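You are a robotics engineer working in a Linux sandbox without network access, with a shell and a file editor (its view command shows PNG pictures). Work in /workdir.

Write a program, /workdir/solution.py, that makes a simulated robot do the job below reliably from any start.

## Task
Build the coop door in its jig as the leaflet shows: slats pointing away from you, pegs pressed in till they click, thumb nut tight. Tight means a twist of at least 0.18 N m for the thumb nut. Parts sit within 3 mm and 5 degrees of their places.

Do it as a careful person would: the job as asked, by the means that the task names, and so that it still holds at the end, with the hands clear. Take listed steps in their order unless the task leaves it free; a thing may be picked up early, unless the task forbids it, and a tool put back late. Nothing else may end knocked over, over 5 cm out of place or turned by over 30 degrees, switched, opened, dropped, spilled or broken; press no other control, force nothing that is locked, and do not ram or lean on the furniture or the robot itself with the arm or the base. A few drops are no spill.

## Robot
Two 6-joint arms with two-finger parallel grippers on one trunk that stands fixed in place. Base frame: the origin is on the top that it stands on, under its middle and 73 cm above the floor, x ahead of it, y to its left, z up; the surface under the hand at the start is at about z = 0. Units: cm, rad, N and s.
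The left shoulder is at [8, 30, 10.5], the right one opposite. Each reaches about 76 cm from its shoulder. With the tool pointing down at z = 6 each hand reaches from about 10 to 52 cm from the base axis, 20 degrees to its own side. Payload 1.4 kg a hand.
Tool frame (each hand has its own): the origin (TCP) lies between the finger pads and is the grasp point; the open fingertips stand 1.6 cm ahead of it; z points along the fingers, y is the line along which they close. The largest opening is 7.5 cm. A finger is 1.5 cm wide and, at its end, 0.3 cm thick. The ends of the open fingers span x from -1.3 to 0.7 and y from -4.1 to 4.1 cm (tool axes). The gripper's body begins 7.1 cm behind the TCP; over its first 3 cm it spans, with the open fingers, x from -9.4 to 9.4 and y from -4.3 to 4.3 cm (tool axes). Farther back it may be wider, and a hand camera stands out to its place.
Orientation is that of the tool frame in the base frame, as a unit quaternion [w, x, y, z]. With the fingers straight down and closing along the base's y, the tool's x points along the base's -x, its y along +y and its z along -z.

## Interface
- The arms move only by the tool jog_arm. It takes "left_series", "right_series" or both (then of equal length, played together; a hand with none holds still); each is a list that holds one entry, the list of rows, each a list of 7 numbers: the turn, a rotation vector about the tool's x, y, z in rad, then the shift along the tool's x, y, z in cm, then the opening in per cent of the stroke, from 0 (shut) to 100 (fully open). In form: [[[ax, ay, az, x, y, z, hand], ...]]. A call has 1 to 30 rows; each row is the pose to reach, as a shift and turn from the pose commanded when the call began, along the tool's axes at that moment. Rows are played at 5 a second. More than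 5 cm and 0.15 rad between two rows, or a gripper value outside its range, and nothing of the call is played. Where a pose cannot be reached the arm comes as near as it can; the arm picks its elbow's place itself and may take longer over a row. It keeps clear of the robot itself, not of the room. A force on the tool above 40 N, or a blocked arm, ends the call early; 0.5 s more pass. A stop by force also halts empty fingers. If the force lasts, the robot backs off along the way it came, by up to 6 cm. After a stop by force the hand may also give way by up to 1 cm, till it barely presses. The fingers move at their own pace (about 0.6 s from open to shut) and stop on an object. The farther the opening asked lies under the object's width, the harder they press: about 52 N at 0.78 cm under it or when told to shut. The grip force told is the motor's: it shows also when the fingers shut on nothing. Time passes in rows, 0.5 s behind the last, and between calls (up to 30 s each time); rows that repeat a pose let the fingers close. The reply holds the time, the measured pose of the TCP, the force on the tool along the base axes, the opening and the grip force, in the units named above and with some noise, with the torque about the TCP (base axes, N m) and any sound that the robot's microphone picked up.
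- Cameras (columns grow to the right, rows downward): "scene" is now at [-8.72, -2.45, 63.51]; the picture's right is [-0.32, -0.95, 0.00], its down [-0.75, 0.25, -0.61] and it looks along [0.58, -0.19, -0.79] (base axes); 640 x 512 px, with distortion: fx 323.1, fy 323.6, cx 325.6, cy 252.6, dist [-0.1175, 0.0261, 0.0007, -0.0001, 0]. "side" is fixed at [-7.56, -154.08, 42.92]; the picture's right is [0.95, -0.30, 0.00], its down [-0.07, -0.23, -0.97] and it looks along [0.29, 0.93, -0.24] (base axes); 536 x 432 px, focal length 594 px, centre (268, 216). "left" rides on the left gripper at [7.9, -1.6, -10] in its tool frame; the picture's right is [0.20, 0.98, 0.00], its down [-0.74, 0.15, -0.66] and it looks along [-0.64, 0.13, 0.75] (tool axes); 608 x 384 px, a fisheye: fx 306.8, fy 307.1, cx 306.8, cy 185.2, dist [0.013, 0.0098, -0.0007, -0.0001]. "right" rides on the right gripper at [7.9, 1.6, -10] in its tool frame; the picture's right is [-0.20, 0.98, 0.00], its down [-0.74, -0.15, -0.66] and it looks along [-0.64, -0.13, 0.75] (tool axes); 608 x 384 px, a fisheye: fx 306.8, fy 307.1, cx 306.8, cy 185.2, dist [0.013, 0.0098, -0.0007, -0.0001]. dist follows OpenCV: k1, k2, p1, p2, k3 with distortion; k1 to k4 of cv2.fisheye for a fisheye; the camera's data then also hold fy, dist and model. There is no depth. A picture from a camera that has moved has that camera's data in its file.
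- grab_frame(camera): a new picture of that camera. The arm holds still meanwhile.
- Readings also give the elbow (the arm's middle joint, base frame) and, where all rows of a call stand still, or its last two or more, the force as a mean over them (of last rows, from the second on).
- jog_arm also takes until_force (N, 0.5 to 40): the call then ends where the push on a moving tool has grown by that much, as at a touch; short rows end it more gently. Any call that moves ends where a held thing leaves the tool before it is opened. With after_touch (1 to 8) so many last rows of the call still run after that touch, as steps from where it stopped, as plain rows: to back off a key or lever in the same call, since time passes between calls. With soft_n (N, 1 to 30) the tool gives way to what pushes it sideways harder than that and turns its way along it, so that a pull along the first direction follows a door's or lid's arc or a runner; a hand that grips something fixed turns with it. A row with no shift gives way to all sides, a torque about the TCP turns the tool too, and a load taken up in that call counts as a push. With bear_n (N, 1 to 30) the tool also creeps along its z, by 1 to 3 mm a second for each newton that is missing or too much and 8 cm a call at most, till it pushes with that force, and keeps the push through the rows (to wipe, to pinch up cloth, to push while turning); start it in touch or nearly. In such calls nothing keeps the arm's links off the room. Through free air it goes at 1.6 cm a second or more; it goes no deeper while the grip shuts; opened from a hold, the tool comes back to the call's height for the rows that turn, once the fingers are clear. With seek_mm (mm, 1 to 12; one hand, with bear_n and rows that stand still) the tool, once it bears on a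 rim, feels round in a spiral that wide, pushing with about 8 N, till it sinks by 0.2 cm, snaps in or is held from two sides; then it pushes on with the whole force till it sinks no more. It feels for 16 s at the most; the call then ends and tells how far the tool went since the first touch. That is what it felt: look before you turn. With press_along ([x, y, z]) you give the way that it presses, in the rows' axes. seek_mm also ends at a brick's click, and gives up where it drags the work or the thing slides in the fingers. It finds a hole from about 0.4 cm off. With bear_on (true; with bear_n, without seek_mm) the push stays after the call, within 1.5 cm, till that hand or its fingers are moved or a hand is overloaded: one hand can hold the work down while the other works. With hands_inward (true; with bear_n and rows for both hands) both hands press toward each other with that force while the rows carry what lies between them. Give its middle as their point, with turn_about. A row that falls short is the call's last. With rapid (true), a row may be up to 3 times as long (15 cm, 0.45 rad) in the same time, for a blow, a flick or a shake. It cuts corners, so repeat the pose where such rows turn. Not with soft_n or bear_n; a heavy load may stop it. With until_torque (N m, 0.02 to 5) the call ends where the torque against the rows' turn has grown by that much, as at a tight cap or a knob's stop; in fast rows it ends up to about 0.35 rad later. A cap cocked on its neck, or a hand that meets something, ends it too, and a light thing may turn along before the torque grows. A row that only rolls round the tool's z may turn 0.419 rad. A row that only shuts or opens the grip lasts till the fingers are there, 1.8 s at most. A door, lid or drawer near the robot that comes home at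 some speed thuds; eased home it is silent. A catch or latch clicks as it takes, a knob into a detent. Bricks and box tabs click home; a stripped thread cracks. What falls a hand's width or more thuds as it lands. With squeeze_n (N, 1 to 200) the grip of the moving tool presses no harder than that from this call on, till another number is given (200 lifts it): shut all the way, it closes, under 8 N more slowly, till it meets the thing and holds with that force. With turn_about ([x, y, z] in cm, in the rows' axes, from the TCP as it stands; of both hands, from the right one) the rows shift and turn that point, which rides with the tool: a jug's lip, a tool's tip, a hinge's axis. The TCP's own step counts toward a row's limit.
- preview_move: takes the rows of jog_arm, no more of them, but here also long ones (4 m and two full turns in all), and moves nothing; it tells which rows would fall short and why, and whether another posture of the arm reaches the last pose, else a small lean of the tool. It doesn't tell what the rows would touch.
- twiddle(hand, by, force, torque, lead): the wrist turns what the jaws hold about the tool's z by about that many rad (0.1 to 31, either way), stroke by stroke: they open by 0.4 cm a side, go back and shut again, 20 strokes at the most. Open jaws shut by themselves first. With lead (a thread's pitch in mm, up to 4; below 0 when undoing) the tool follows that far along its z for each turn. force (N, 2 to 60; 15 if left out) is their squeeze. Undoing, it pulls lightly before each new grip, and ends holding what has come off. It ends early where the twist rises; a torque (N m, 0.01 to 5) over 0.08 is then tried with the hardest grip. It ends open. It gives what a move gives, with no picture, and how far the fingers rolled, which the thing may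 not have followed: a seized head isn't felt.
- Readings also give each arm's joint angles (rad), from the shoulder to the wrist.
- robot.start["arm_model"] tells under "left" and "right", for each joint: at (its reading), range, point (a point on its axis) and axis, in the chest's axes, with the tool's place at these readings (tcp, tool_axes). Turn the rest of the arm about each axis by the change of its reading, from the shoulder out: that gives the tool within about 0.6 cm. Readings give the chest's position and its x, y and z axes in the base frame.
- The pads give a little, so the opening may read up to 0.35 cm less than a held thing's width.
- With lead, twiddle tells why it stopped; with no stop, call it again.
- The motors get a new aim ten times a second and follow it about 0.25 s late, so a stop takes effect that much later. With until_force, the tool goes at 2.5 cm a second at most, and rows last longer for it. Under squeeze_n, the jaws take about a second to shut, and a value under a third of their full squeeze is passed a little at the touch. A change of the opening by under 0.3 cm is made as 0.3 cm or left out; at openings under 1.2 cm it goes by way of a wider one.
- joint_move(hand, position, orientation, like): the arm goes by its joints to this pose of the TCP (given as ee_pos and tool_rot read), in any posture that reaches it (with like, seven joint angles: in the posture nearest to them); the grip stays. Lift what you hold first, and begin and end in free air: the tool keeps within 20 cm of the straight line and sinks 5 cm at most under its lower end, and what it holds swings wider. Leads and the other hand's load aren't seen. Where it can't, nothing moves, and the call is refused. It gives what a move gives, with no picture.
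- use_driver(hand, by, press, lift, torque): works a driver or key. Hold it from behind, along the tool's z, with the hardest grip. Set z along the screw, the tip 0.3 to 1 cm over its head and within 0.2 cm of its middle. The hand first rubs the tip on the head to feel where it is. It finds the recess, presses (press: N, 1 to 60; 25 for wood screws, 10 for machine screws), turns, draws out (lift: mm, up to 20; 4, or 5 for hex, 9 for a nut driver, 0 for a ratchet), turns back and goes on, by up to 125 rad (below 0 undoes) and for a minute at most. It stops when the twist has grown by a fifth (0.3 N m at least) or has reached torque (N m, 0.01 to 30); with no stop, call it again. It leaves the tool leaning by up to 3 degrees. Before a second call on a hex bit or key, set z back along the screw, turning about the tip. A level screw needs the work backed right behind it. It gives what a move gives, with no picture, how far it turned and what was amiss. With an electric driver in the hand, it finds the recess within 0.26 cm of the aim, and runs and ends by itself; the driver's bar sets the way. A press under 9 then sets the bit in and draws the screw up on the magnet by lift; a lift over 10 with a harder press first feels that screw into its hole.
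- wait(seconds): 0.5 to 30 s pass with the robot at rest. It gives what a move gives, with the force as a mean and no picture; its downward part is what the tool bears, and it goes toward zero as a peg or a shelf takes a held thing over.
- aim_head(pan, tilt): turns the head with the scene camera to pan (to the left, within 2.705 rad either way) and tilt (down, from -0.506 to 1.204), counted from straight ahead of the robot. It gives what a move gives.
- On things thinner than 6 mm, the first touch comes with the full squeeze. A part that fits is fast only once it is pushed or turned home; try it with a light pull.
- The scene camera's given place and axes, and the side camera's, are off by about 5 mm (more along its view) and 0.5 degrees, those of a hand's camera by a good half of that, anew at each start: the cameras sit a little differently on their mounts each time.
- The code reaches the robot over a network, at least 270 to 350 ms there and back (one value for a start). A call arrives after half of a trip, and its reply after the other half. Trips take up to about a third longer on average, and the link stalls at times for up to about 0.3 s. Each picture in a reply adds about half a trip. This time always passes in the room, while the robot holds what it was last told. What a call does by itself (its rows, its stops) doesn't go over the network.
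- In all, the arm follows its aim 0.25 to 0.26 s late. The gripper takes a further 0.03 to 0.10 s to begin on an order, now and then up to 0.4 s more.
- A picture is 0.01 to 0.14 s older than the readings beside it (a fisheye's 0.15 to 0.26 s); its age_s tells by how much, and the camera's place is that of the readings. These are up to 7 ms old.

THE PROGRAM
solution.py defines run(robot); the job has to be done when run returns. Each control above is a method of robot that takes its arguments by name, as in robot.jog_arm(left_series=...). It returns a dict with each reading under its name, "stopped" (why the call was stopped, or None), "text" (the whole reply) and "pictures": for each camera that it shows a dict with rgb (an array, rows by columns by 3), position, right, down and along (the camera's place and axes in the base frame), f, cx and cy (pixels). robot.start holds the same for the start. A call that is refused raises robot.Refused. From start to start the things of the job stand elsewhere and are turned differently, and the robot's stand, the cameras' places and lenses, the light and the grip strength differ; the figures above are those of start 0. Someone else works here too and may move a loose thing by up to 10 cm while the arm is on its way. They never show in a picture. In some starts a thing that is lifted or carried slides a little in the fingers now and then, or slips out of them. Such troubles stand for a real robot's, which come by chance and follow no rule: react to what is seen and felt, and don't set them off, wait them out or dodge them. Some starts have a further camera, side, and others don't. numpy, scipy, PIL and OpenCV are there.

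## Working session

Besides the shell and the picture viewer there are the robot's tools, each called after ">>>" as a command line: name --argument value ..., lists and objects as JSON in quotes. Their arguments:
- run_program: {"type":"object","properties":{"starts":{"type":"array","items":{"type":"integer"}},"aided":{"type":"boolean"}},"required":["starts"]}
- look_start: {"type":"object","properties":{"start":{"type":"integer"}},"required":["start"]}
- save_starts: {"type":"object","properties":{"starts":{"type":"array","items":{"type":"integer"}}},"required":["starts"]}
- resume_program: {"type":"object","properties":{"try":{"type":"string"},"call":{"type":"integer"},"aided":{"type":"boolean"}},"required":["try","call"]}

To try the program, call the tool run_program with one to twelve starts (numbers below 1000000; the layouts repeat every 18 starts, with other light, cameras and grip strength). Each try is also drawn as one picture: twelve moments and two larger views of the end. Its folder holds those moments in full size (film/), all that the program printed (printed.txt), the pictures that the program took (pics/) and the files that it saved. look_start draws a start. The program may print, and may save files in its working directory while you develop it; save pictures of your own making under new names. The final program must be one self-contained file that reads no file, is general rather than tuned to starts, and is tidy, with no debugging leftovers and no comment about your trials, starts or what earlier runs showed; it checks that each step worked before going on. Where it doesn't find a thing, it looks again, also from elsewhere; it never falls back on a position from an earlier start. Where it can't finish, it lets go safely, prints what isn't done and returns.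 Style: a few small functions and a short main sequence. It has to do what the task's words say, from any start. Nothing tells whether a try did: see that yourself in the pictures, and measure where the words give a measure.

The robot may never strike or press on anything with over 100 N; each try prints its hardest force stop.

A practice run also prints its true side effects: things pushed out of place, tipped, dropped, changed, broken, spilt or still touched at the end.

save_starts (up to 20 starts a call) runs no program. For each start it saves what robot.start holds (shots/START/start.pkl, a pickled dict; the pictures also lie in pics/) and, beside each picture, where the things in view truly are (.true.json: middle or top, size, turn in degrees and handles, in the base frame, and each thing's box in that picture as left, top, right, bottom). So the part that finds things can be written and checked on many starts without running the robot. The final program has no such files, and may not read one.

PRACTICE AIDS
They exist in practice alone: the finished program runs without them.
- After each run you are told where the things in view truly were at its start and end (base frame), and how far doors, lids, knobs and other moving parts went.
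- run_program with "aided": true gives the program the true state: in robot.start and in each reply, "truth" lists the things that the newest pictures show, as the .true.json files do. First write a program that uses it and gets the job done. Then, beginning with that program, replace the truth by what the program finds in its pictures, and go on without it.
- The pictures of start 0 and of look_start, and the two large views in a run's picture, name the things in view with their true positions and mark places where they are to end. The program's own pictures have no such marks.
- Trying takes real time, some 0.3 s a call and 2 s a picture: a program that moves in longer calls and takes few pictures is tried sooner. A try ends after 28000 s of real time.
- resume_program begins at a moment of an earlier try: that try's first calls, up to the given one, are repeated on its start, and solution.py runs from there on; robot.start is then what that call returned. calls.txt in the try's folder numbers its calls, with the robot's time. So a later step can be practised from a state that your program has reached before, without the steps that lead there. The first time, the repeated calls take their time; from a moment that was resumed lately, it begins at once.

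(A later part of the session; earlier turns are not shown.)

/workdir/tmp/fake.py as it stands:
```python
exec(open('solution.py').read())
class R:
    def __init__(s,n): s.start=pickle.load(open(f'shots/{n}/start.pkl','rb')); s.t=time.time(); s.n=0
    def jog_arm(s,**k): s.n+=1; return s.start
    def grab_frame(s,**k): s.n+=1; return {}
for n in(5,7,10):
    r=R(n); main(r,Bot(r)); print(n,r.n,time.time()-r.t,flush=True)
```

```bash
cd /workdir && cat src/70_bench.py src/75_carry.py
```

```text
# ---------------------------------------------------------------- the bench: what lies where

POLE, FOOT, FOOT_PLATE = box((-5, 5), (-5, 5), (0, 12)), box((-4.5, 4.5), (-4.5, 4.5), (0, 15)), box((-4, 4), (-10, 10), (0, 0.4))
OVER_PLATE = box((-4, 4), (-10, 10), (3, 4.5))      # where the robot doesn't let a hand go
PARKED = {"left": [0, -0.3, 1.6, 0.6, 1.57, 0], "right": [-1.3, -0.3, 1.6, 0.6, 1.57, 0]}
# Views for measuring an arm and searching the table: bearing and distance from its foot, height, yaw from the bearing, tilt.
FRAME_VIEWS = [(4, -7, 14, -20, 0), (4, -5, 14, 0, 12), (8, -3, 12, -60, 0), (-5, -3, 12, 70, 0), (0, -1, 12, -95, -25),
               (5, 2, 12, 95, -35), (0, 3, 12, 0, 38)]      # bearing and distance count from the frame's
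TABLE_VIEWS = {"right": [(-12, 24, 14, 0, 0), (-20, 42, 13, 0, 20), (-28, 32, 12, -80, 0), (-35, 46, 13, 0, 30), (-38, 24, 13, 0, 5),
                         (-48, 38, 12, 70, 25), (-55, 42, 13, 0, 15), (-62, 24, 14, 0, 0), (-75, 32, 12, -80, 20), (-82, 36, 12, 0, 30),
                         (-92, 24, 13, 0, 0), (-60, 26, 12, 90, 0), (-20, 22, 12, -90, 0), (30, 22, 13, 90, 0)],
               "left": [(-20, 24, 14, 0, 5), (-35, 30, 14, 0, 0), (-5, 22, 14, 0, 0), (-5, 36, 12, 0, 30), (-10, 42, 13, 0, 10),
                        (-20, 36, 13, -70, 0), (-12, 30, 11, -95, -10), (-30, 26, 13, 60, 10), (-28, 40, 10, 20, 40), (-42, 36, 13, 0, 0)]}


class Thing:
    """A loose thing, where it was last seen and from how far."""

    def __init__(self, kind, M, distance=99.0):
        self.kind, self.pose, self.distance = kind, M, distance


class Bench:
    def __init__(self, robot):
        self.robot, self.things, self.frame, self.held, self.stud, self.in_doubt = robot, [], None, None, None, False
        self.right, self.left = self.arms = Arm(robot, "right"), Arm(robot, "left")
        self.fixed = [(flat(0, 0), POLE)] + [(flat(*arm.base[:2]), part) for arm in self.arms for part in (FOOT, FOOT_PLATE)]

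    def all(self, kind):
        return [thing for thing in self.things if thing.kind is kind]

    def solids(self, but=None):
        return (self.fixed + [(flat(*arm.base[:2]), OVER_PLATE) for arm in self.arms]
                + [(thing.pose, piece) for thing in self.things if thing is not but for piece in thing.kind.pieces])

    def go(self, arm, end, cargo=np.zeros((0, 3)), settle=False):
        """Takes an arm to joint angles, after parking the other one."""
        other = self.left if arm is self.right else self.right
        if end is not PARKED[arm.side]:
            self.park(other)
        for _ in range(3):
            if arm.follow(route(arm, end, self.solids(), cargo), settle=settle):
                return
            arm.barred = np.r_[arm.barred, [arm.q]]
            arm.move(up(3) @ arm.aim(), 1.0)
        arm.barred = np.r_[arm.barred, [end]]
        raise Lost

    def travel(self, arm, goal, cargo=np.zeros((0, 3)), settle=False):
        end = arm.solve(goal)[0]
        if np.abs((arm.true(end) - goal) * [20, 20, 20, 1]).max() > 1:
            raise Lost
        self.go(arm, end, cargo, settle)

    def park(self, arm):
        if np.abs(arm.q - PARKED[arm.side]).max() > 0.05:
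            self.go(arm, PARKED[arm.side])

    def snap(self, arm):
        view = arm.snap()
        view.balance(arm.tone)
        hide_hand(view, view.pose @ inv(arm.eye()), arm.read("gripper_width"))
        return view

    def notice(self, view, kinds):
        """Brings the list of things up to date with a picture. Returns those it shows."""
        shown = []
        for M, corners in self.fixed:
            view.hide(carry(M, corners))
        for kind in kinds:
            for M in find(view, kind):
                new = Thing(kind, M, norm(M[:3, 3] - view.pose[:3, 3]))
                old = [thing for thing in self.all(kind) if thing not in shown and same(kind, M, thing.pose)]
                closer = [thing for thing in old if thing.distance < 0.75 * new.distance and norm((thing.pose - M)[:3, 3]) < 1.5]
                shown.append(closer[0] if closer else new)
                self.things = [thing for thing in self.things if thing not in old] + shown[-1:]
            for thing in self.all(kind):
                middle = 0.6 * skin(kind) + 0.4 * kind.points.mean(0)
                tones, clear = view.sample(view.pixel(carry(thing.pose, middle))[None])
                near = norm(thing.pose[:3, 3] - view.pose[:3, 3]) < 1.7 * view.pose[2, 3]
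                if thing not in shown and near and clear.mean() > 0.9 and kind.likeness(*tones[0].T).mean() < 0.15:
                    self.things.remove(thing)
        return shown

    def overview(self, pan=-0.25, tilt=0.92):
        """A picture of the head's camera, with the arms out of the way."""
        for arm in self.arms:
            self.park(arm)
        self.robot.aim_head(pan=pan, tilt=tilt)
        view = View(self.robot.grab_frame(camera="scene")["pictures"]["scene"])
        view.balance(table_tone(view))
        return view

    def find_jig(self):
        for pan, tilt in ((-0.25, 0.92), (-0.5, 0.8), (0, 1.0)):
            view = self.overview(pan, tilt)
            frame = find_frame(view)
            leaflet = None if frame is None else find_leaflet(view, frame)
            if leaflet is not None:
                self.frame = frame
                self.fixed += [(frame, part) for part in JIG] + [(leaflet, LEAFLET)]
                return self.notice(view, [BRACE, SLAT, BLOCK])
        raise Trouble("the frame and the leaflet aren't to be seen")

    def tour(self, arm, stations):
        """Pictures of the hand's camera from stations round the arm's foot."""
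        arm.opening = 7.5
        for bearing, radius, height, yaw, tilt in stations:
            x, y = arm.base[:2] + radius * np.array([np.cos(np.radians(bearing)), np.sin(np.radians(bearing))])
            q, reached = arm.solve(tool(x, y, height, bearing + yaw, tilt))
            if reached and clearance(arm, q[None], 7.5, self.fixed)[0] > 2:
                self.go(arm, q, settle=True)
                yield arm.snap()

    def measure(self, arm, stations, holes, doubt):
        """Fits an arm's errors on a tour of the stations. Returns the tour's pictures."""
        views = list(self.tour(arm, stations))
        arm.tone = np.median([table_tone(view) for view in views], 0)
        for view in views:
            view.balance(arm.tone)
        calibrate(arm, views, holes, doubt)
        for view in views:
            hide_hand(view, view.pose @ inv(arm.eye()), 7.5)
        return views

    def survey(self):
        """Finds the jig and the parts, and measures both arms' errors."""
        self.find_jig()
        holes = np.concatenate([carry(thing.pose, SLAT.holes) for thing in self.all(SLAT)])
        for view in self.measure(self.left, TABLE_VIEWS["left"], holes, 0.7):
            self.notice(view, [SLAT])
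        x, y = self.frame[:2, 3] - self.right.base[:2]
        stations = list(np.add(FRAME_VIEWS, [np.degrees(np.arctan2(y, x)), np.hypot(x, y), 0, 0, 0])) + TABLE_VIEWS["right"]
        for view in self.measure(self.right, stations, carry(self.frame, HOLES), 0.03):
            self.notice(view, [PEG, BUTTON, NUT, BLOCK])

    def search(self, kind):
        """Looks all over the table for a kind of thing."""
        self.notice(self.overview(), [BRACE, SLAT, BUTTON])
        for arm in self.arms:
            for view in self.tour(arm, TABLE_VIEWS[arm.side]) if not self.all(kind) else []:
                view.balance(arm.tone)
                hide_hand(view, view.pose @ inv(arm.eye()), 7.5)
                self.notice(view, KINDS)
                if self.all(kind):
                    return

    def inspect(self, kind, guesses):
        """Looks at a part that was just built in. Returns its pose, fitted from the best of the guesses."""
        arm = self.right
        arm.opening = 7.5
        stations = lookouts(arm, carry(guesses[0], skin(kind)), self.solids(), arm.aim())
        for reaches in ((0.4, 0.25, 0.15), (1.0, 0.5, 0.25, 0.15)):
            self.go(arm, stations[0], settle=True)
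            view = self.snap(arm)
            fits = [fit_pose(view, kind, guess, LYING, reaches, kind is SLAT) for guess in guesses]
            M, _, agreed = max(fits, key=lambda fit: fit[2])
            print('   inspect', kind.name, ['%.2f' % fit[2] for fit in fits], twist(inv(guesses[0]) @ M) * [57.3, 57.3, 57.3, 1, 1, 1])      # DEV
            if agreed > 0.4:
                return M
            stations = stations[np.abs(stations - stations[0]).max(1) > 0.5]
        raise Trouble(f"the {kind.name} isn't to be seen at its place")

    def look(self, arm, thing, near):
        """Looks at a thing from close by. Returns it as it lies now, or None if it is gone."""
        arm.opening = 7.5
        stations = lookouts(arm, carry(thing.pose, skin(thing.kind)), self.solids(), near)
        for _ in range(3):
            if len(stations):
                self.go(arm, stations[0], settle=True)
                thing.distance = 99.0
                shown = [new for new in self.notice(self.snap(arm), KINDS if arm is self.right else [SLAT]) if new.kind is thing.kind]
                apart = [norm((new.pose - thing.pose)[:3, 3]) for new in shown]
                if shown and min(apart) < 0.4 * thing.kind.length + 1:
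                    return shown[int(np.argmin(apart))]
                if thing not in self.things:
                    return None
                stations = stations[np.abs(stations - stations[0]).max(1) > 0.5]
        self.things.remove(thing)


# ---------------------------------------------------------------- taking and carrying

class Held:
    """A thing in a hand: its pose in the tool frame, and the opening at which it was gripped."""

    def __init__(self, arm, kind, M):
        self.arm, self.kind, self.pose, self.width, self.seen = arm, kind, M, arm.read("gripper_width"), False

    def there(self):
        return abs(self.arm.read("gripper_width") - self.width) < 0.3 * self.width

    def tool_for(self, goal):
        """The tool pose that puts the thing at the goal."""
        return goal @ inv(self.pose)

    def where(self):
        return self.arm.where() @ self.pose


def measure_hold(bench, freedom):
    """Measures how the held thing sits in the hand, where a picture shows it. Returns the picture."""
    held = bench.held
    view = bench.snap(held.arm)
    hand = view.pose @ inv(held.arm.eye())
    M, shown, agreed = fit_pose(view, held.kind, hand @ held.pose, np.array(freedom), (0.35, 0.25, 0.15))
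    print('   hold', held.kind.name, 'shown %.2f agreed %.2f' % (shown, agreed), twist(inv(hand @ held.pose) @ M) * [57.3, 57.3, 57.3, 1, 1, 1])      # DEV
    held.seen = agreed > 0.4
    if held.seen:
        held.pose = inv(hand) @ M
    return view


def take(bench, arm, kind, M, grip, opening):
    """Shuts the fingers on a thing at M, with a grip given in its axes. None if they don't find it there."""
    arm.opening = opening
    bench.travel(arm, up(HOVER) @ M @ grip)
    if arm.settle(M @ grip, within=0.2) < 0.5:
        width = arm.grip(0)
        held = Held(arm, kind, inv(grip) @ pose(M[:3, :3].T @ (M @ grip - arm.where())[:3, 3] * [1, 0, 1]))
        print('   take', kind.name, M[:3, 3], round(heading(M)), 'off', (arm.where() - M @ grip)[:3, 3], 'width', held.width)      # DEV
        if 0.75 * kind.width - 0.2 < width < opening - 0.15:
            bench.held = held
            return held
        arm.grip(opening)
    else:
        arm.barred = np.r_[arm.barred, [arm.solve(M @ grip)[0]]]
    arm.move(up(HOVER) @ M @ grip, 1.2)


def pick(bench, thing, plan):
    """Grips a loose thing and lifts it. A long one that seems to have been shifted lengthwise gets one more look."""
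    held = take(bench, plan.arm, thing.kind, thing.pose, plan.grip, plan.opening)
    if held is None:
        raise Lost
    if thing.kind.length > 10:
        meant = held.pose
        measure_hold(bench, [0.5, 0.1, 0.05, 0, 0.002, 0.01])
        bench.in_doubt = not bench.in_doubt and (not held.seen or norm((meant - held.pose)[:3, 3]) > 0.8)
        held.pose = meant
        if bench.in_doubt:
            let_go(bench)
            raise Lost
    bench.things.remove(thing)
    held.arm.move(up(HOVER) @ held.arm.aim(), 1.2)
    return held


def bring(bench, goal, settle=True):
    """Carries the held thing to a pose in free air."""
    held = bench.held
    if held.there():
        bench.travel(held.arm, held.tool_for(goal), carry(held.pose, skin(held.kind)), settle)
    if not held.there():
        raise Lost


def let_go(bench, margin=1.0):
    held, bench.held = bench.held, None
    held.arm.grip(min(held.width + margin, 7.5))
    held.arm.move(up(HOVER) @ held.arm.aim(), 1.2)


def lay(bench, spot):
    """Puts the held thing down on the table."""
    held = bench.held
    bring(bench, up(HOVER) @ spot, False)
    held.arm.move(held.tool_for(up(0.05) @ spot), 1.0, True)
    bench.things.append(Thing(held.kind, spot))
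    let_go(bench, 1.4)


def drag(bench, thing, plan):
    """Draws a thing along the table with the fingers' ends on its top."""
    arm, begin, end = plan.arm, thing.pose @ plan.grip, plan.spot @ plan.grip
    arm.opening = plan.opening
    bench.travel(arm, up(HOVER) @ begin)
    arm.settle(up(0.4) @ begin)
    for goal, pace in ((up(-0.4) @ begin, 0.3), (up(-0.4) @ end, 0.5), (up(HOVER) @ end, 1.2)):
        arm.move(goal, pace)
        print('   drag', (arm.where() - goal)[:3, 3], arm.read('wrist_force'))      # DEV
    thing.pose = plan.spot


def free_hand(bench):
    """Lays down what a hand still holds, or notes where it fell."""
    held = bench.held
    if held and held.there():
        held.arm.move(up(HOVER) @ held.arm.aim(), 1.2)
        alike = held.pose @ about(2, np.arange(0.0, 360, held.kind.period))
        held.pose = alike[norm((WORK_GRIPS[held.kind][0] @ alike)[:, :3, :3] - np.eye(3), axis=(1, 2)).argmin()]
        spots, worth = free_spots(bench.right, held.kind, bench.solids())
        score = np.minimum(rate(held.arm, held.tool_for(spots), held.width + 1.4, bench.solids()), worth)
        lay(bench, spots[(score - norm((spots - held.where())[:, :2, 3], axis=1) / 300).argmax()])
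    elif held:
        bench.things.append(Thing(held.kind, flat(*held.where()[:2, 3], 0, heading(held.where()))))
        bench.held = None


def make_plan(bench, thing, arms):
    solids = bench.solids(thing)
    plan = plan_grip(bench.right, thing.kind, thing.pose, solids) if bench.right in arms else Plan(-9)
    if plan.score < 0.25:
        plan = plan_relay(bench.right, arms, thing.kind, thing.pose, solids)
    if plan.score < -1.3:
        plan = max([plan] + [plan_drag(arm, thing.kind, thing.pose, solids) for arm in arms], key=lambda plan: plan.score)
    return plan


def choose(bench, kind):
    """The thing of a kind to take next, and how: one that can be built in as it lies, else the easiest to move."""
    things = sorted(bench.all(kind), key=lambda thing: norm(thing.pose[:2, 3] - bench.frame[:2, 3]))
    direct = [plan_grip(bench.right, kind, thing.pose, bench.solids(thing)).score > 0.25 for thing in things]
    plans = []
    for thing in [thing for thing, fit in zip(things, direct) if fit] or things:
        plans.append((thing, make_plan(bench, thing, bench.arms if thing.pose[1, 3] > 0 else [bench.right])))
        if plans[-1][1].score > 0.25:
            break
    return max(plans, key=lambda pair: pair[1].score)


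def fetch(bench, kind):
    """Takes a thing of this kind in a work grip, after laying it down more handily where that is needed."""
    for _ in range(8):
        if not bench.all(kind):
            bench.search(kind)
        if not bench.all(kind):
            raise Trouble(f"no {kind.name} is to be found")
        thing, first = choose(bench, kind)
        if first.score < -3:
            raise Trouble(f"the {kind.name} is out of reach")
        thing = bench.look(first.arm, thing, thing.pose @ first.grip)
        plan = make_plan(bench, thing, [first.arm]) if thing else Plan(-9)
        if plan.score < min(first.score, 0) - 0.4:
            continue
        if plan.spot is None:
            return pick(bench, thing, plan)
        if plan.drag:
            drag(bench, thing, plan)
        else:
            pick(bench, thing, plan)
            lay(bench, plan.spot)
    raise Lost
```

```bash
cd /workdir && cat src/80_steps.py src/90_main.py; cat tmp/g1.py; cat dev/lib.py; cat tmp/k5.py; cat tmp/s2.py
```

```text
# ---------------------------------------------------------------- the steps

TIGHT = 0.32      # N m on the nut, with a margin over the 0.18 asked
TAPS = sorted(zip(*combos(range(-3, 4), range(-3, 4))), key=lambda tap: np.hypot(tap[0] - 0.1, 1.2 * tap[1]))


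def glide(held, goals, pace=0.5, rock=0.6):
    """Takes a held thing through poses, whatever it touches, and rocks it there. Returns how far above the last it stays."""
    arm = held.arm
    rows = arm.rows(arm.solve(held.tool_for(np.array(goals)), arm.q)[0], pace)
    ahead = rows + FRICTION * np.tanh(np.diff([arm.q] + rows, axis=0) / 0.0005)
    arm.play(list(ahead) + (arm.shake(rows[-1], rock) if rock else rows[-1:]))
    print('   glide', (held.where() - goals[-1])[:3, 3], np.degrees(twist(inv(goals[-1]) @ held.where())[:3]), 'F', arm.read('wrist_force'), arm.read('ft_torque'), arm.read('gripper_width'))      # DEV
    if not held.there():
        raise Lost
    return (held.where() - goals[-1])[2, 3]


def best_seat(bench, seats, height=0.0):
    """Of some poses that are all right for the held thing, the handiest, as judged at a height above them."""
    held = bench.held
    tools = held.tool_for(up(height) @ seats)
    score = rate(held.arm, tools, held.width + 1, bench.solids()) - np.abs(held.arm.solve(tools)[0][:, 5]) / 50
    return seats[score.argmax()]


def aside(held, goal, ahead, left=0.0, above=0.0):
    """The goal, shifted away from the hand's camera, to its left and upward."""
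    yaw = heading(held.tool_for(goal)) + 180
    return flat(0, 0, 0, yaw) @ flat(ahead, left, above) @ flat(0, 0, 0, -yaw) @ goal


def enter(held, mouth, step, dip, tries):
    """Lowers a part into its hole or onto its stud, tapping round the place till it dips. Returns the pose at the mouth."""
    for ahead, left in TAPS[:tries]:
        goal = aside(held, mouth, step * ahead, step * left)
        held.arm.settle(held.tool_for(up(0.4) @ goal))
        if glide(held, [up(-dip) @ goal], 0.3, 0.5) < 0.47 * dip:
            return goal
        glide(held, [up(0.5) @ goal], rock=0)
    raise Lost


def misplaced(kind, M, seat):
    turned = abs(wrap(heading(M) - heading(seat), kind.period))
    return turned > 3 or np.abs(carry(M, kind.points) - carry(seat, kind.points)).max() > 0.45


def leave(bench, seat, *astray):
    """Lets the held part go and looks at it. If it isn't at its seat, as at one of the poses 'astray', takes it up again."""
    held = bench.held
    let_go(bench, 0.9)
    M = bench.inspect(held.kind, [seat, *astray])
    if not misplaced(held.kind, M, seat):
        bench.fixed += [(seat, piece) for piece in held.kind.pieces]
    elif take(bench, held.arm, held.kind, M, inv(held.pose), held.width + 1.1):
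        raise Lost
    else:
        raise Trouble(f"the {held.kind.name} lies askew")


def fit_brace(bench):
    """Pushes the brace's far end into its corner, then swings the other against the frame's long side and lowers it there."""
    held = fetch(bench, BRACE)
    seat = best_seat(bench, bench.frame @ flat(0, 0, BRACE_SEAT, np.array([-58.0, 122.0])), 3)
    way = -np.sign(held.pose[0, 0])
    tip = flat(way * BRACE.length / 2, 0)

    def slanted(ahead, height, pitch, yaw=0.0, roll=0.0):
        shift = flat(way * ahead, way * max(ahead, 0) / 4, height, yaw)
        return seat @ tip @ shift @ about(1, way * pitch) @ about(0, way * roll) @ inv(tip)

    bring(bench, slanted(-1, 2.5, 7, -2), False)
    held.arm.settle(held.tool_for(slanted(-1, 0.7, 6, -2)))
    glide(held, [slanted(1.2, 0.7, 6, -2)], 0.3)
    glide(held, [slanted(1.2, 1.0, -0.8, yaw, 4) for yaw in (-2.5, 3)], 0.2)
    glide(held, [slanted(1.2, 1.0, -0.8, 2.2)], 0.2)
    if glide(held, [slanted(1.0, -0.1, -0.5, 1.5), slanted(0.3, -0.2, 0)], 0.3) > 0.45:
        raise Lost
    leave(bench, seat, slanted(0, 0, 3.3))


def fit_slat(bench, groove):
    """Draws a slat back against the stop and lowers it into its groove."""
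    held, seat = fetch(bench, SLAT), bench.frame @ flat(0, groove, FRAME_TOP)
    bring(bench, seat @ flat(0.6, 3, 2.5))
    measure_hold(bench, [1.0, 0.1, 0.15, 0, 0.05, 0.01])
    held.arm.move(held.tool_for(seat @ flat(0.6, 0, 2)))
    held.arm.settle(held.tool_for(seat @ flat(0.6, 0, 0.6)))
    glide(held, [seat @ flat(-0.7, 0, 0.5)])
    glide(held, [seat @ flat(-0.7, y, -0.15) for y in (0, 0.6, -0.6, 0)], 0.3)
    glide(held, [seat @ flat(-0.4, 0, -0.05)])
    leave(bench, seat)


def stir(held, mouth):
    """Circles a peg in its slat while it sinks, till its tip has found the frame's hole."""
    for radius in (0.35, 0.55, 0.75):
        coil = np.c_[np.tile(circle(radius, 6), (2, 1)), np.linspace(-1.05, -1.7, 12)]
        short = glide(held, pose([(0, 0, -0.95), *coil, (0, 0, -1.75)]) @ mouth, 0.4, 0.5)
        if short < 0.38:
            return
    if short > 0.72:
        raise Lost


def press(bench, place):
    """Presses a peg that stands in its hole with the shut fingers' ends. True if it clicked and is down."""
    arm, nudge = bench.right, np.zeros(2)
    tools = tool(*place, DOOR_TOP + 1.2, np.arange(0, 360, 30.0)) @ pose([-0.2, 0, -1.6])
    home = tools[(rate(arm, tools, 0, bench.solids()) - norm((tools - arm.aim())[:, :3, :3], axis=(1, 2)) / 20).argmax()]
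    arm.opening = 0
    bench.travel(arm, up(3) @ home)
    arm.settle(up(1.7) @ home)
    for depth in np.arange(-0.45, 2.5, 0.35):
        clicked = "snap" in arm.sounds
        moved = arm.move(flat(*nudge, -depth) @ home, 0.3)
        off, force = (arm.where() - home)[:3, 3], arm.read("wrist_force")[2]
        nudge = np.clip(nudge - 0.6 * off[:2], -0.7, 0.7)
        print('   press %.1f' % depth, off, arm.read('wrist_force'), arm.sounds)      # DEV
        if clicked or not moved or force > 32 or norm(off[:2]) > 0.6 or off[2] < -0.6:
            break
    arm.move(up(HOVER) @ home, 1.2)
    return "snap" in arm.sounds and off[2] < 0.25


def fit_peg(bench, hole):
    """Stands a peg in its hole, through the slat into the frame, and presses it home."""
    held, mouth = fetch(bench, PEG), carry(bench.frame, [[*hole[:2], DOOR_TOP]])[0]
    goal = best_seat(bench, flat(*mouth, np.arange(0, 360, 10.0)) @ inv(PEG_LYING), -1.75)
    bring(bench, aside(held, goal, 2.7, 0, 0.9))
    place = find_hole(measure_hold(bench, [0.02, 0.02, 0.5, 0, 0, 0]), flat(*mouth))
    print('   hole', None if place is None else place - mouth)      # DEV
    if place is None:
        raise Lost
    goal = enter(held, pose(place - mouth) @ goal, 0.25, 0.85, 5)
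    held.arm.sounds = ""
    for _ in range(3):
        stir(held, goal)
        stands = held.where()
        let_go(bench, 0.9)
        if press(bench, place[:2]):
            bench.fixed.append((flat(*mouth[:2], DOOR_TOP - 2.6), UPRIGHT_PEG[0]))
            return
        held = take(bench, bench.right, PEG, stands, inv(held.pose), PEG.width + 1.2)
        if held is None:
            break
    raise Lost


def fit_button(bench):
    """Slips the turn button down the stud, along the slats."""
    held = fetch(bench, BUTTON)
    seat = best_seat(bench, bench.frame @ flat(*STUD, BOSS_TOP, np.array([0.0, 180.0])), 3)
    mouth = up(STUD_TOP - BOSS_TOP) @ seat
    bring(bench, up(0.9) @ mouth)
    measure_hold(bench, [1, 0.02, 0.02, 0, 0.03, 0.01])
    goal = enter(held, mouth, 0.14, 0.65, 31)
    for depth in (1.7, STUD_TOP - BOSS_TOP + 0.1):
        if glide(held, [up(-depth) @ goal], 0.3) > 0.5:
            raise Lost
    bench.stud = held.where()[:2, 3]
    leave(bench, seat)


def roll(arm, place, begin, end, **options):
    """Turns the upright tool about its own axis, from one yaw to another."""
    rows = arm.rows(arm.solve(tool(*place, np.linspace(begin, end, int(abs(end - begin) / 6.5) + 2)[1:]))[0], 1)
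    return arm.play(rows + rows[-1:], **options)


def regrip(arm, place, yaw):
    """Lets the nut go and takes it low down by other flats, as far back as the wrist allows. Returns the new yaw."""
    back = yaw + 45 * ((100 - yaw) // 45)
    arm.grip(NUT.width + 1)
    place[2] = BOSS_TOP + BUTTON.height + 2.3
    roll(arm, place, yaw, back)
    arm.settle(tool(*place, back))
    if abs(arm.grip(0) - NUT.width) > 0.6:
        raise Trouble("the thumb nut isn't on its stud")
    return back


def screw_down(arm, place):
    """Turns the nut, gripped at yaw 0, stroke by stroke till it seats, then little by little till it is tight."""
    yaw, drag = 0.0, [0.08]
    for _ in range(30):
        if roll(arm, place, yaw, -90, until_torque=0.12):
            drag.append(arm.read("ft_torque")[2])
            print('   stroke', arm.where()[:3, 3] - place, arm.read('wrist_force'), arm.read('ft_torque'), arm.read('gripper_width'))      # DEV
            yaw = regrip(arm, place, -90.0)
            continue
        yaw, twists = wrap(heading(arm.where()) + 180), [0, 0]
        yaw = regrip(arm, place, yaw) if yaw < -40 else yaw
        for yaw in yaw - np.arange(2, 48, 2.5):
            q = arm.solve(tool(*place, yaw), arm.q)[0]
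            arm.play([q] + arm.shake(q, 0.5))
            twists.append(arm.read("ft_torque")[2] - np.median(drag))
            print('   tight %.1f %.1f %.2f' % (yaw, wrap(heading(arm.where()) + 180), twists[-1]), arm.read('wrist_force'), arm.read('gripper_width'), arm.sounds)      # DEV
            if np.mean(twists[-2:]) > TIGHT:
                return
        yaw = regrip(arm, place, yaw)
    raise Trouble("the thumb nut doesn't get tight")


def fit_nut(bench):
    """Starts the thumb nut on the stud and screws it down."""
    held, seat = fetch(bench, NUT), bench.frame @ flat(*STUD, BOSS_TOP)
    mouth = flat(*bench.stud, STUD_TOP, heading(tool(0, 0, 0) @ held.pose))
    bring(bench, up(0.9) @ mouth)
    measure_hold(bench, [1, 0.02, 0.02, 0, 0, 0])
    goal = enter(held, mouth, 0.14, 0.65, 31)
    glide(held, [up(-1.0) @ goal], 0.3, 0.5)
    try:
        screw_down(held.arm, np.r_[goal[:2, 3], held.tool_for(up(-0.9) @ goal)[2, 3]])
    finally:
        let_go(bench, 1.3)
    bench.fixed.append((up(BUTTON.height) @ seat, NUT.points))
    if misplaced(BUTTON, bench.inspect(BUTTON, [seat]), seat):
        raise Trouble("the turn button has turned with the nut")


# ---------------------------------------------------------------- the job

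def persist(bench, step, *args):
    """Does a step, anew where it miscarries."""
    for _ in range(6):
        try:
            free_hand(bench)
            return step(bench, *args)
        except Lost:
            print('   LOST', _tb.format_exc().split('\n')[-5:-3])      # DEV
    raise Trouble("it keeps going wrong")


STEPS = ([("survey", Bench.survey), ("brace", fit_brace)]
         + [(f"slat {number}", fit_slat, groove) for number, groove in enumerate(GROOVES, 1)]
         + [(f"peg {number}", fit_peg, hole) for number, hole in enumerate(HOLES, 1)]
         + [("turn button", fit_button), ("thumb nut", fit_nut)])


def stand_clear(bench):
    """Lays down what is still held and draws both arms back."""
    for action in (free_hand, lambda _: bench.park(bench.right), lambda _: bench.park(bench.left)):
        try:
            action(bench)
        except (Lost, Trouble, bench.robot.Refused):
            print("An arm couldn't be drawn back all the way.")


def run(robot):
    bench, steps = Bench(robot), list(STEPS)
    try:
        while steps:
            persist(bench, *steps[0][1:])
            steps.pop(0)
    except (Trouble, robot.Refused) as reason:
        print(f"Not done: {', '.join(step[0] for step in steps)} ({reason}).")
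    stand_clear(bench)
# dry run of the steps: kinematic fake, vision stubbed with the truth
exec(open('/workdir/tmp/p1.py').read().split("if __name__")[0]); exec(open('/workdir/dev/fake.py').read().split("if __name__")[0])
import traceback as _tb
_print=print; OUT=[]
def print(*a):
    if 'LOST' in str(a[0]): OUT.append('LOST'+str(a[1:]))
class F2(Fake):
    def jog_arm(s,**k):
        r=Fake.jog_arm(s,**k); s.calls+=1; r['heard']='snap'
        for h in s.M:
            if h+'_series' in k: r[h+'_gripper_width']=max(k[h+'_series'][0][-1][6]*.075,s.w)
        return r
    def aim_head(s,**k): pass
    w=0; calls=0
def screw_down(arm,place): roll(arm,place,0,-90); regrip(arm,place,-90.)
def setup(n):
    r=F2(n,globals()); b=Bench(r); b.find_jig(); T=alltruth(n)
    b.fixed=[(flat(37,-19) if M is b.frame else M,c) for M,c in b.fixed]; b.frame=flat(37,-19)
    b.things=[Thing(k,M) for k in KINDS for M in tposes(T,k)]
    for a in b.arms: a.tone=np.float32([0,.15,.25])
    def notice(view,kinds): return list(b.things)
    b.notice=notice; b.inspect=lambda kind,g: g[0]; return r,b
_pick=pick
def pick(bench,thing,plan):
    OUT.append(thing.kind.name[:2]+('' if plan.spot is None else plan.arm.side[0].upper())+'%.1f'%plan.score+('' if plan.score>0.2 else '[%.0f %.0f %.0f g%.0f l%.0f t%.0f]'%(*thing.pose[:2,3],heading(thing.pose),np.degrees(np.arctan2(-plan.grip[0,1],plan.grip[1,1])),np.degrees(np.arcsin(plan.grip[2,1])),np.degrees(np.arccos(-plan.grip[2,2])))))
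    bench.robot.w=span(thing.kind,plan.grip)-.1; return _pick(bench,thing,plan)
def measure_hold(bench,*a): bench.held.seen=True
def find_hole(view,M,*a): return M[:3,3]
_press=press
def press(*a): _press(*a); return True
_bs=best_seat
def best_seat(bench,seats,h=0):
    s=_bs(bench,seats,h); v=rate(bench.held.arm,bench.held.tool_for(up(h)@s[None]),bench.held.width+1,bench.solids())[0]
    if v<0.3: OUT.append('seat%.1f'%v)
    return s
if __name__=='__main__':
  for n in map(int,sys.argv[1:]):
    r,b=setup(n); t=time.time(); OUT.clear()
    try:
        for st in STEPS[1:]: persist(b,*st[1:])
        stand_clear(b)
    except Trouble as e: OUT.append(repr(e))
    _print(n,r.calls,'%.0fs'%(time.time()-t),' '.join(OUT),flush=True)
import sys,glob,pickle,json,time,os
from PIL import Image
for f in sorted(glob.glob('/workdir/src/[0-9]*.py')): exec(compile(open(f).read(),f,'exec'))
np.set_printoptions(suppress=True,linewidth=220,precision=2)
def load(run):
    D=pickle.load(open(f'/workdir/runs/{run}/log.pkl','rb')); fs=sorted((f for f in glob.glob(f'/workdir/runs/{run}/pics/*.png') if not os.path.basename(f).startswith('000')),key=lambda f:int(os.path.basename(f).split('_')[0])); i=len(fs)-sum(len(e['reply']['pictures']) for e in D['log'])
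    for e in D['log']:
        for c,p in e['reply']['pictures'].items():
            assert c in fs[i],(c,fs[i]); p['file']=fs[i]; i+=1
    return D
def pic(p):
    p=dict(p)
    if 'rgb' not in p: p['rgb']=np.array(Image.open(p['file']).convert('RGB'))
    return p
class Still:
    class Refused(Exception): pass
    def __init__(s,start): s.start=start
def pics(D,cam): return [e['reply']['pictures'][cam] for e in D['log'] if cam in e['reply']['pictures']]
def truth(D):
    best=[]
    for e in D['log']:
        t=e['reply'].get('truth')
        if t and len(t)>len(best): best=t
    return best
def save(a,f='/workdir/tmp/a.png'): Image.fromarray(np.clip(a,0,255).astype(np.uint8)).save(f)
def tile(ims,cols):
    h=max(i.shape[0] for i in ims); w=max(i.shape[1] for i in ims); W=np.zeros((h*(-(-len(ims)//cols)),w*cols,3),np.float32)
    for k,i in enumerate(ims): W[k//cols*h:k//cols*h+i.shape[0],k%cols*w:k%cols*w+i.shape[1]]=i
    return W

_D={}
def cached(run):
    if run not in _D: _D[run]=load(run)
    return _D[run]
def getview(run,call,side='right'):
    """Calibrated, balanced view of a logged grab; returns arm, view, hand pose."""
    D=cached(run); S=D['extra']['states']; st=S[min(S)]
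    arm=D.setdefault('arm'+side,None) or Arm(Still(D['start']),side); D['arm'+side]=arm
    s=st['arms'][side=='left']; arm.errors=s['errors']; arm.tone=s['tone']
    arm.reply=next(e['reply'] for e in D['log'][call-2::-1] if side+'_joint angles' in e['reply']); arm.q=np.array(arm.read('joint angles'))[JOINTS]
    class R:
        def grab_frame(s,camera): return dict(pictures={camera:pic(D['log'][call-1]['reply']['pictures'][camera])})
    arm.robot=R(); view=Bench.snap(None,arm); view.truth=D['log'][call-1]['reply'].get('truth') or []; view.frame=st['frame']; view.fixed=st['fixed']
    return arm,view,view.pose@inv(arm.eye())
def grabs(run,side='right'): return [i for i,e in enumerate(cached(run)['log'],1) if side in e['reply']['pictures']]
def draw(view,kind,M,im,col):
    p,_=outline(view,kind.pieces,M)
    for u,v in view.pixel(carry(M,np.r_[p,kind.holes])): cv2.circle(im,(int(u*16),int(v*16)),12,col,-1,shift=4)
def crop(view,im,point,half=45,zoom=3):
    u,v=view.pixel(np.array([point]))[0]
    return cv2.resize(cv2.getRectSubPix(np.float32(im),(2*half,2*half),(float(u),float(v))),None,fx=zoom,fy=zoom,interpolation=cv2.INTER_CUBIC)
exec(open('/workdir/dev/lib.py').read())
def benchat(run,call=None):
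    D=cached(run); S=D['extra']['states']; st=S[call or max(S)]
    b=Bench(Still(D['start'])); b.frame=st['frame']; b.fixed+=st['fixed'][5:]; b.things=[Thing(KINDS[k],M,d) for k,M,d in st['things']]
    for a,s in zip(b.arms,st['arms']): a.__dict__.update(s)
    return b
def show(b):
    for t in b.things: print('  ',t.kind.name,t.pose[:3,3],round(heading(t.pose)))
if __name__=='__main__':
    for run in sys.argv[1:]:
        print(run,list(cached(run)['extra']['states'])); show(benchat(run))
import sys,re
# compact summary: s2.py PATTERN RUN...
pat=sys.argv[1]
for run in sys.argv[2:]:
    line=''; on=False; out=[]
    for l in open(f'/workdir/runs/{run}/out.txt'):
        m=re.match(r'\[(\d+)\]\s+(.*)',l)
        if not m: continue
        c,t=m.groups()
        if t.startswith('STEP'):
            if line: out.append(line)
            on=bool(re.search(pat,t)); line=(run.split('start')[1]+' '+c+' '+t[5:]+':') if on else ''
        elif on:
            v=[float(x) for x in re.findall(r'-?\d+\.\d*',t)]
            if t.startswith('take'): line+=' T%s(%.0f,%.0f,z%.1f,w%.1f)'%(c,v[0],v[1],v[5],v[6])
            elif t.startswith('hold'): line+=' H(%.2f,p%.0f,%.2f,%.2f)'%(v[1],v[3],v[5],v[7])
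            elif t.startswith('hole'): line+=' o(%.2f,%.2f)'%(v[0],v[1]) if v else ' oNone'
            elif t.startswith('glide'): line+=' g%.2f'%v[2]
            elif t.startswith('press'): line+=(' p%.1f:%.2f/%.0f'%(v[0],v[3],v[6]) if v[0]<0 and v[0]>-0.2 or 'snap' in t or v[0]>2 or v[3]<-0.6 or abs(v[1])+abs(v[2])>0.6 else '')+('*' if 'snap' in t else '')
            elif t.startswith('inspect'): line+=' I('+re.sub(r"[' ]","",t.split('[')[1][:-2])+' y%.1f %.2f %.2f %.2f)'%tuple(v[-4:])
            elif t.startswith('LOST'): line+=' LOST'+c+t.split()[-1][:-2]
            elif t.startswith('TROUBLE'): line+=' TROUBLE'
            elif 'stopped' in t: line+=' STOP'+c+('slip' if 'left the' in t else '')
    if line: out.append(line)
    for l in out: print(l[:620])
```

```bash
cd /workdir && export OMP_NUM_THREADS=1 && (python3 tmp/g1.py 0 1 2 3 4 5 6 7 8 > tmp/g1a.txt 2>&1 & python3 tmp/g1.py 9 10 11 12 13 14 15 16 17 > tmp/g1b.txt 2>&1; wait); cat tmp/g1a.txt tmp/g1b.txt
```

```text
0 329 26s br1.0 sl1.0 sl0.9 slL0.9 sl1.0 slL0.9 sl1.0 pe1.0 pe0.9 pe0.3 pe0.9 peR0.9 pe1.0 peR0.9 pe1.0 peR0.9 pe0.9 peR-0.5[28 -39 -8 g-90 l0 t0] pe1.0 tu1.0 thR0.9 th1.0
1 331 25s br1.0 sl1.0 sl1.0 slL0.9 sl1.0 slL0.9 sl1.0 pe0.9 pe0.9 pe1.0 peR0.9 pe0.9 peR0.6 pe0.9 peR0.7 pe0.8 peR0.8 pe0.9 peR0.2 pe0.9 tu1.0 th1.0
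2 287 38s br1.0 sl1.0 sl1.0 slL0.9 sl1.0 slL0.5 sl1.0 pe0.9 pe0.9 peR0.9 pe0.9 peR0.9 pe1.0 peR0.9 pe0.9 peR0.9 pe0.9 peR0.9 pe0.9 Trouble('the peg is out of reach')
3 374 45s br1.0 sl1.0 sl0.9 slL1.0 sl1.0 slL0.9 sl1.0 peR0.8 pe0.9 peR0.9 pe1.0 peR0.9 pe0.8 peR0.9 pe0.9 peR0.5 pe0.9 peR0.9 pe0.9 peR0.9 pe0.9 peR0.4 pe0.9 tu1.0 th0.7
4 388 37s br1.0 slR0.9 sl1.0 slL0.9 sl1.0 slL0.9 sl1.0 slL0.9 sl1.0 pe0.9 peR0.9 pe1.0 peR0.9 pe0.9 peR0.9 pe0.9 peR0.9 pe0.9 peR0.7 pe0.8 peR0.9 pe1.0 peR0.9 pe1.0 tuR0.9 tu1.0 thR0.9 th1.0
5 333 23s br1.0 sl1.0 sl0.8 slL1.0 sl1.0 slL0.9 sl1.0 pe0.8 pe1.0 pe1.0 pe0.9 peR0.9 pe0.9 peR0.9 pe1.0 peR0.9 pe0.9 peR0.9 pe0.9 tu1.0 thR0.9 th1.0
6 369 37s br1.0 sl0.3 slL1.0 sl1.0 slL0.9 sl1.0 slL0.9 sl1.0 pe0.7 peR0.9 pe0.9 peR0.9 pe1.0 peR0.8 pe0.8 peR0.8 pe0.9 peR0.8 pe0.9 peR0.6 pe0.9 peR0.9 pe0.9 tu1.0 th1.0
7 289 33s br1.0 sl1.0 sl0.8 slL0.9 sl1.0 slL0.9 sl1.0 pe1.0 peR0.9 pe1.0 peR0.9 pe0.9 peR0.8 pe0.9 peR0.9 pe1.0 peR0.8 pe1.0 peR0.8 pe0.9 Trouble('the peg is out of reach')
8 341 31s br1.0 sl0.8 slL0.9 sl1.0 slL0.9 sl1.0 slL0.9 sl1.0 pe0.9 pe0.4 pe0.5 peR0.9 pe1.0 peR0.9 pe0.9 peR0.9 pe1.0 peR0.8 pe1.0 peR-0.1[28 -40 -43 g-40 l0 t0] pe1.0 tu1.0 th1.0
9 349 27s br1.0 sl1.0 sl1.0 slL0.9 sl1.0 slL0.9 sl1.0 pe0.9 pe0.9 peR0.9 pe0.9 peR0.9 pe0.9 peR0.9 pe0.9 peR0.9 pe0.9 peR0.8 pe0.9 peR0.5 pe0.9 tuR0.9 tu1.0 th0.9
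10 356 35s br1.0 sl1.0 sl1.0 slL0.9 sl1.0 slL0.9 sl1.0 peR0.9 pe0.9 peR0.9 pe0.9 peR0.9 pe1.0 peR0.9 pe0.9 peR0.9 pe0.9 peR0.9 pe0.9 peR0.9 pe0.9 peR-0.6[39 -38 159 g140 l20 t25] pe0.9 tu1.0 th0.7
11 348 31s br1.0 sl1.0 sl1.0 slL0.9 sl1.0 slL0.9 sl1.0 pe0.9 pe0.9 peR0.9 pe0.8 peR0.9 pe0.9 peR0.5 pe1.0 peR0.9 pe0.9 peR0.9 pe0.9 peR-0.4[42 -39 -7 g-90 l0 t0] pe1.0 tu1.0 thR0.9 th1.0
12 341 27s br1.0 sl1.0 sl0.8 slL0.9 sl1.0 slL0.9 sl1.0 pe0.8 pe0.8 pe1.0 peR0.9 pe1.0 peR0.8 pe0.9 peR0.9 pe1.0 peR0.9 pe0.9 peR0.1[37 -39 -1 g-90 l0 t0] pe0.9 tu1.0 thR0.9 th1.0
13 350 28s br1.0 sl1.0 slL0.9 sl1.0 slL1.0 sl1.0 slL0.9 sl1.0 pe0.9 pe0.5 pe1.0 peR0.9 pe0.9 peR0.3 pe1.0 peR0.8 pe0.9 peR0.8 pe0.9 peR0.7 pe0.9 tuR0.9 tu1.0 th1.0
14 335 27s br1.0 sl1.0 sl1.0 slL1.0 sl1.0 slL0.9 sl1.0 pe1.0 pe0.9 pe0.5 peR0.9 pe0.9 peR0.9 pe1.0 peR0.3 pe0.9 peR0.3 pe0.9 pe0.9 tu1.0 thR0.9 th1.0
15 369 38s br1.0 sl0.7 slR1.0 sl1.0 slL0.9 sl1.0 slL0.9 sl1.0 pe0.9 peR0.9 pe0.9 peR0.9 pe0.9 peR0.8 pe0.8 peR0.8 pe1.0 peR0.9 pe1.0 peR0.8 pe0.9 peR0.2 pe1.0 tu1.0 thR0.9 th1.0
16 268 28s br1.0 sl1.0 sl1.0 slL0.9 sl1.0 slL0.9 sl1.0 pe0.3 pe0.9 pe1.0 peR0.7 pe1.0 peR0.9 pe0.9 peR0.5 pe0.9 peR0.2 pe0.9 Trouble('the peg is out of reach')
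17 333 25s br1.0 sl1.0 sl0.7 slL0.9 sl1.0 slL0.9 sl1.0 pe1.0 pe1.0 pe0.8 pe0.9 peR0.9 pe1.0 peR0.9 pe0.9 peR0.9 pe1.0 peR0.6 pe0.9 tuR0.2[55 -70 -134 g90 l0 t44] tu1.0 th1.0
```

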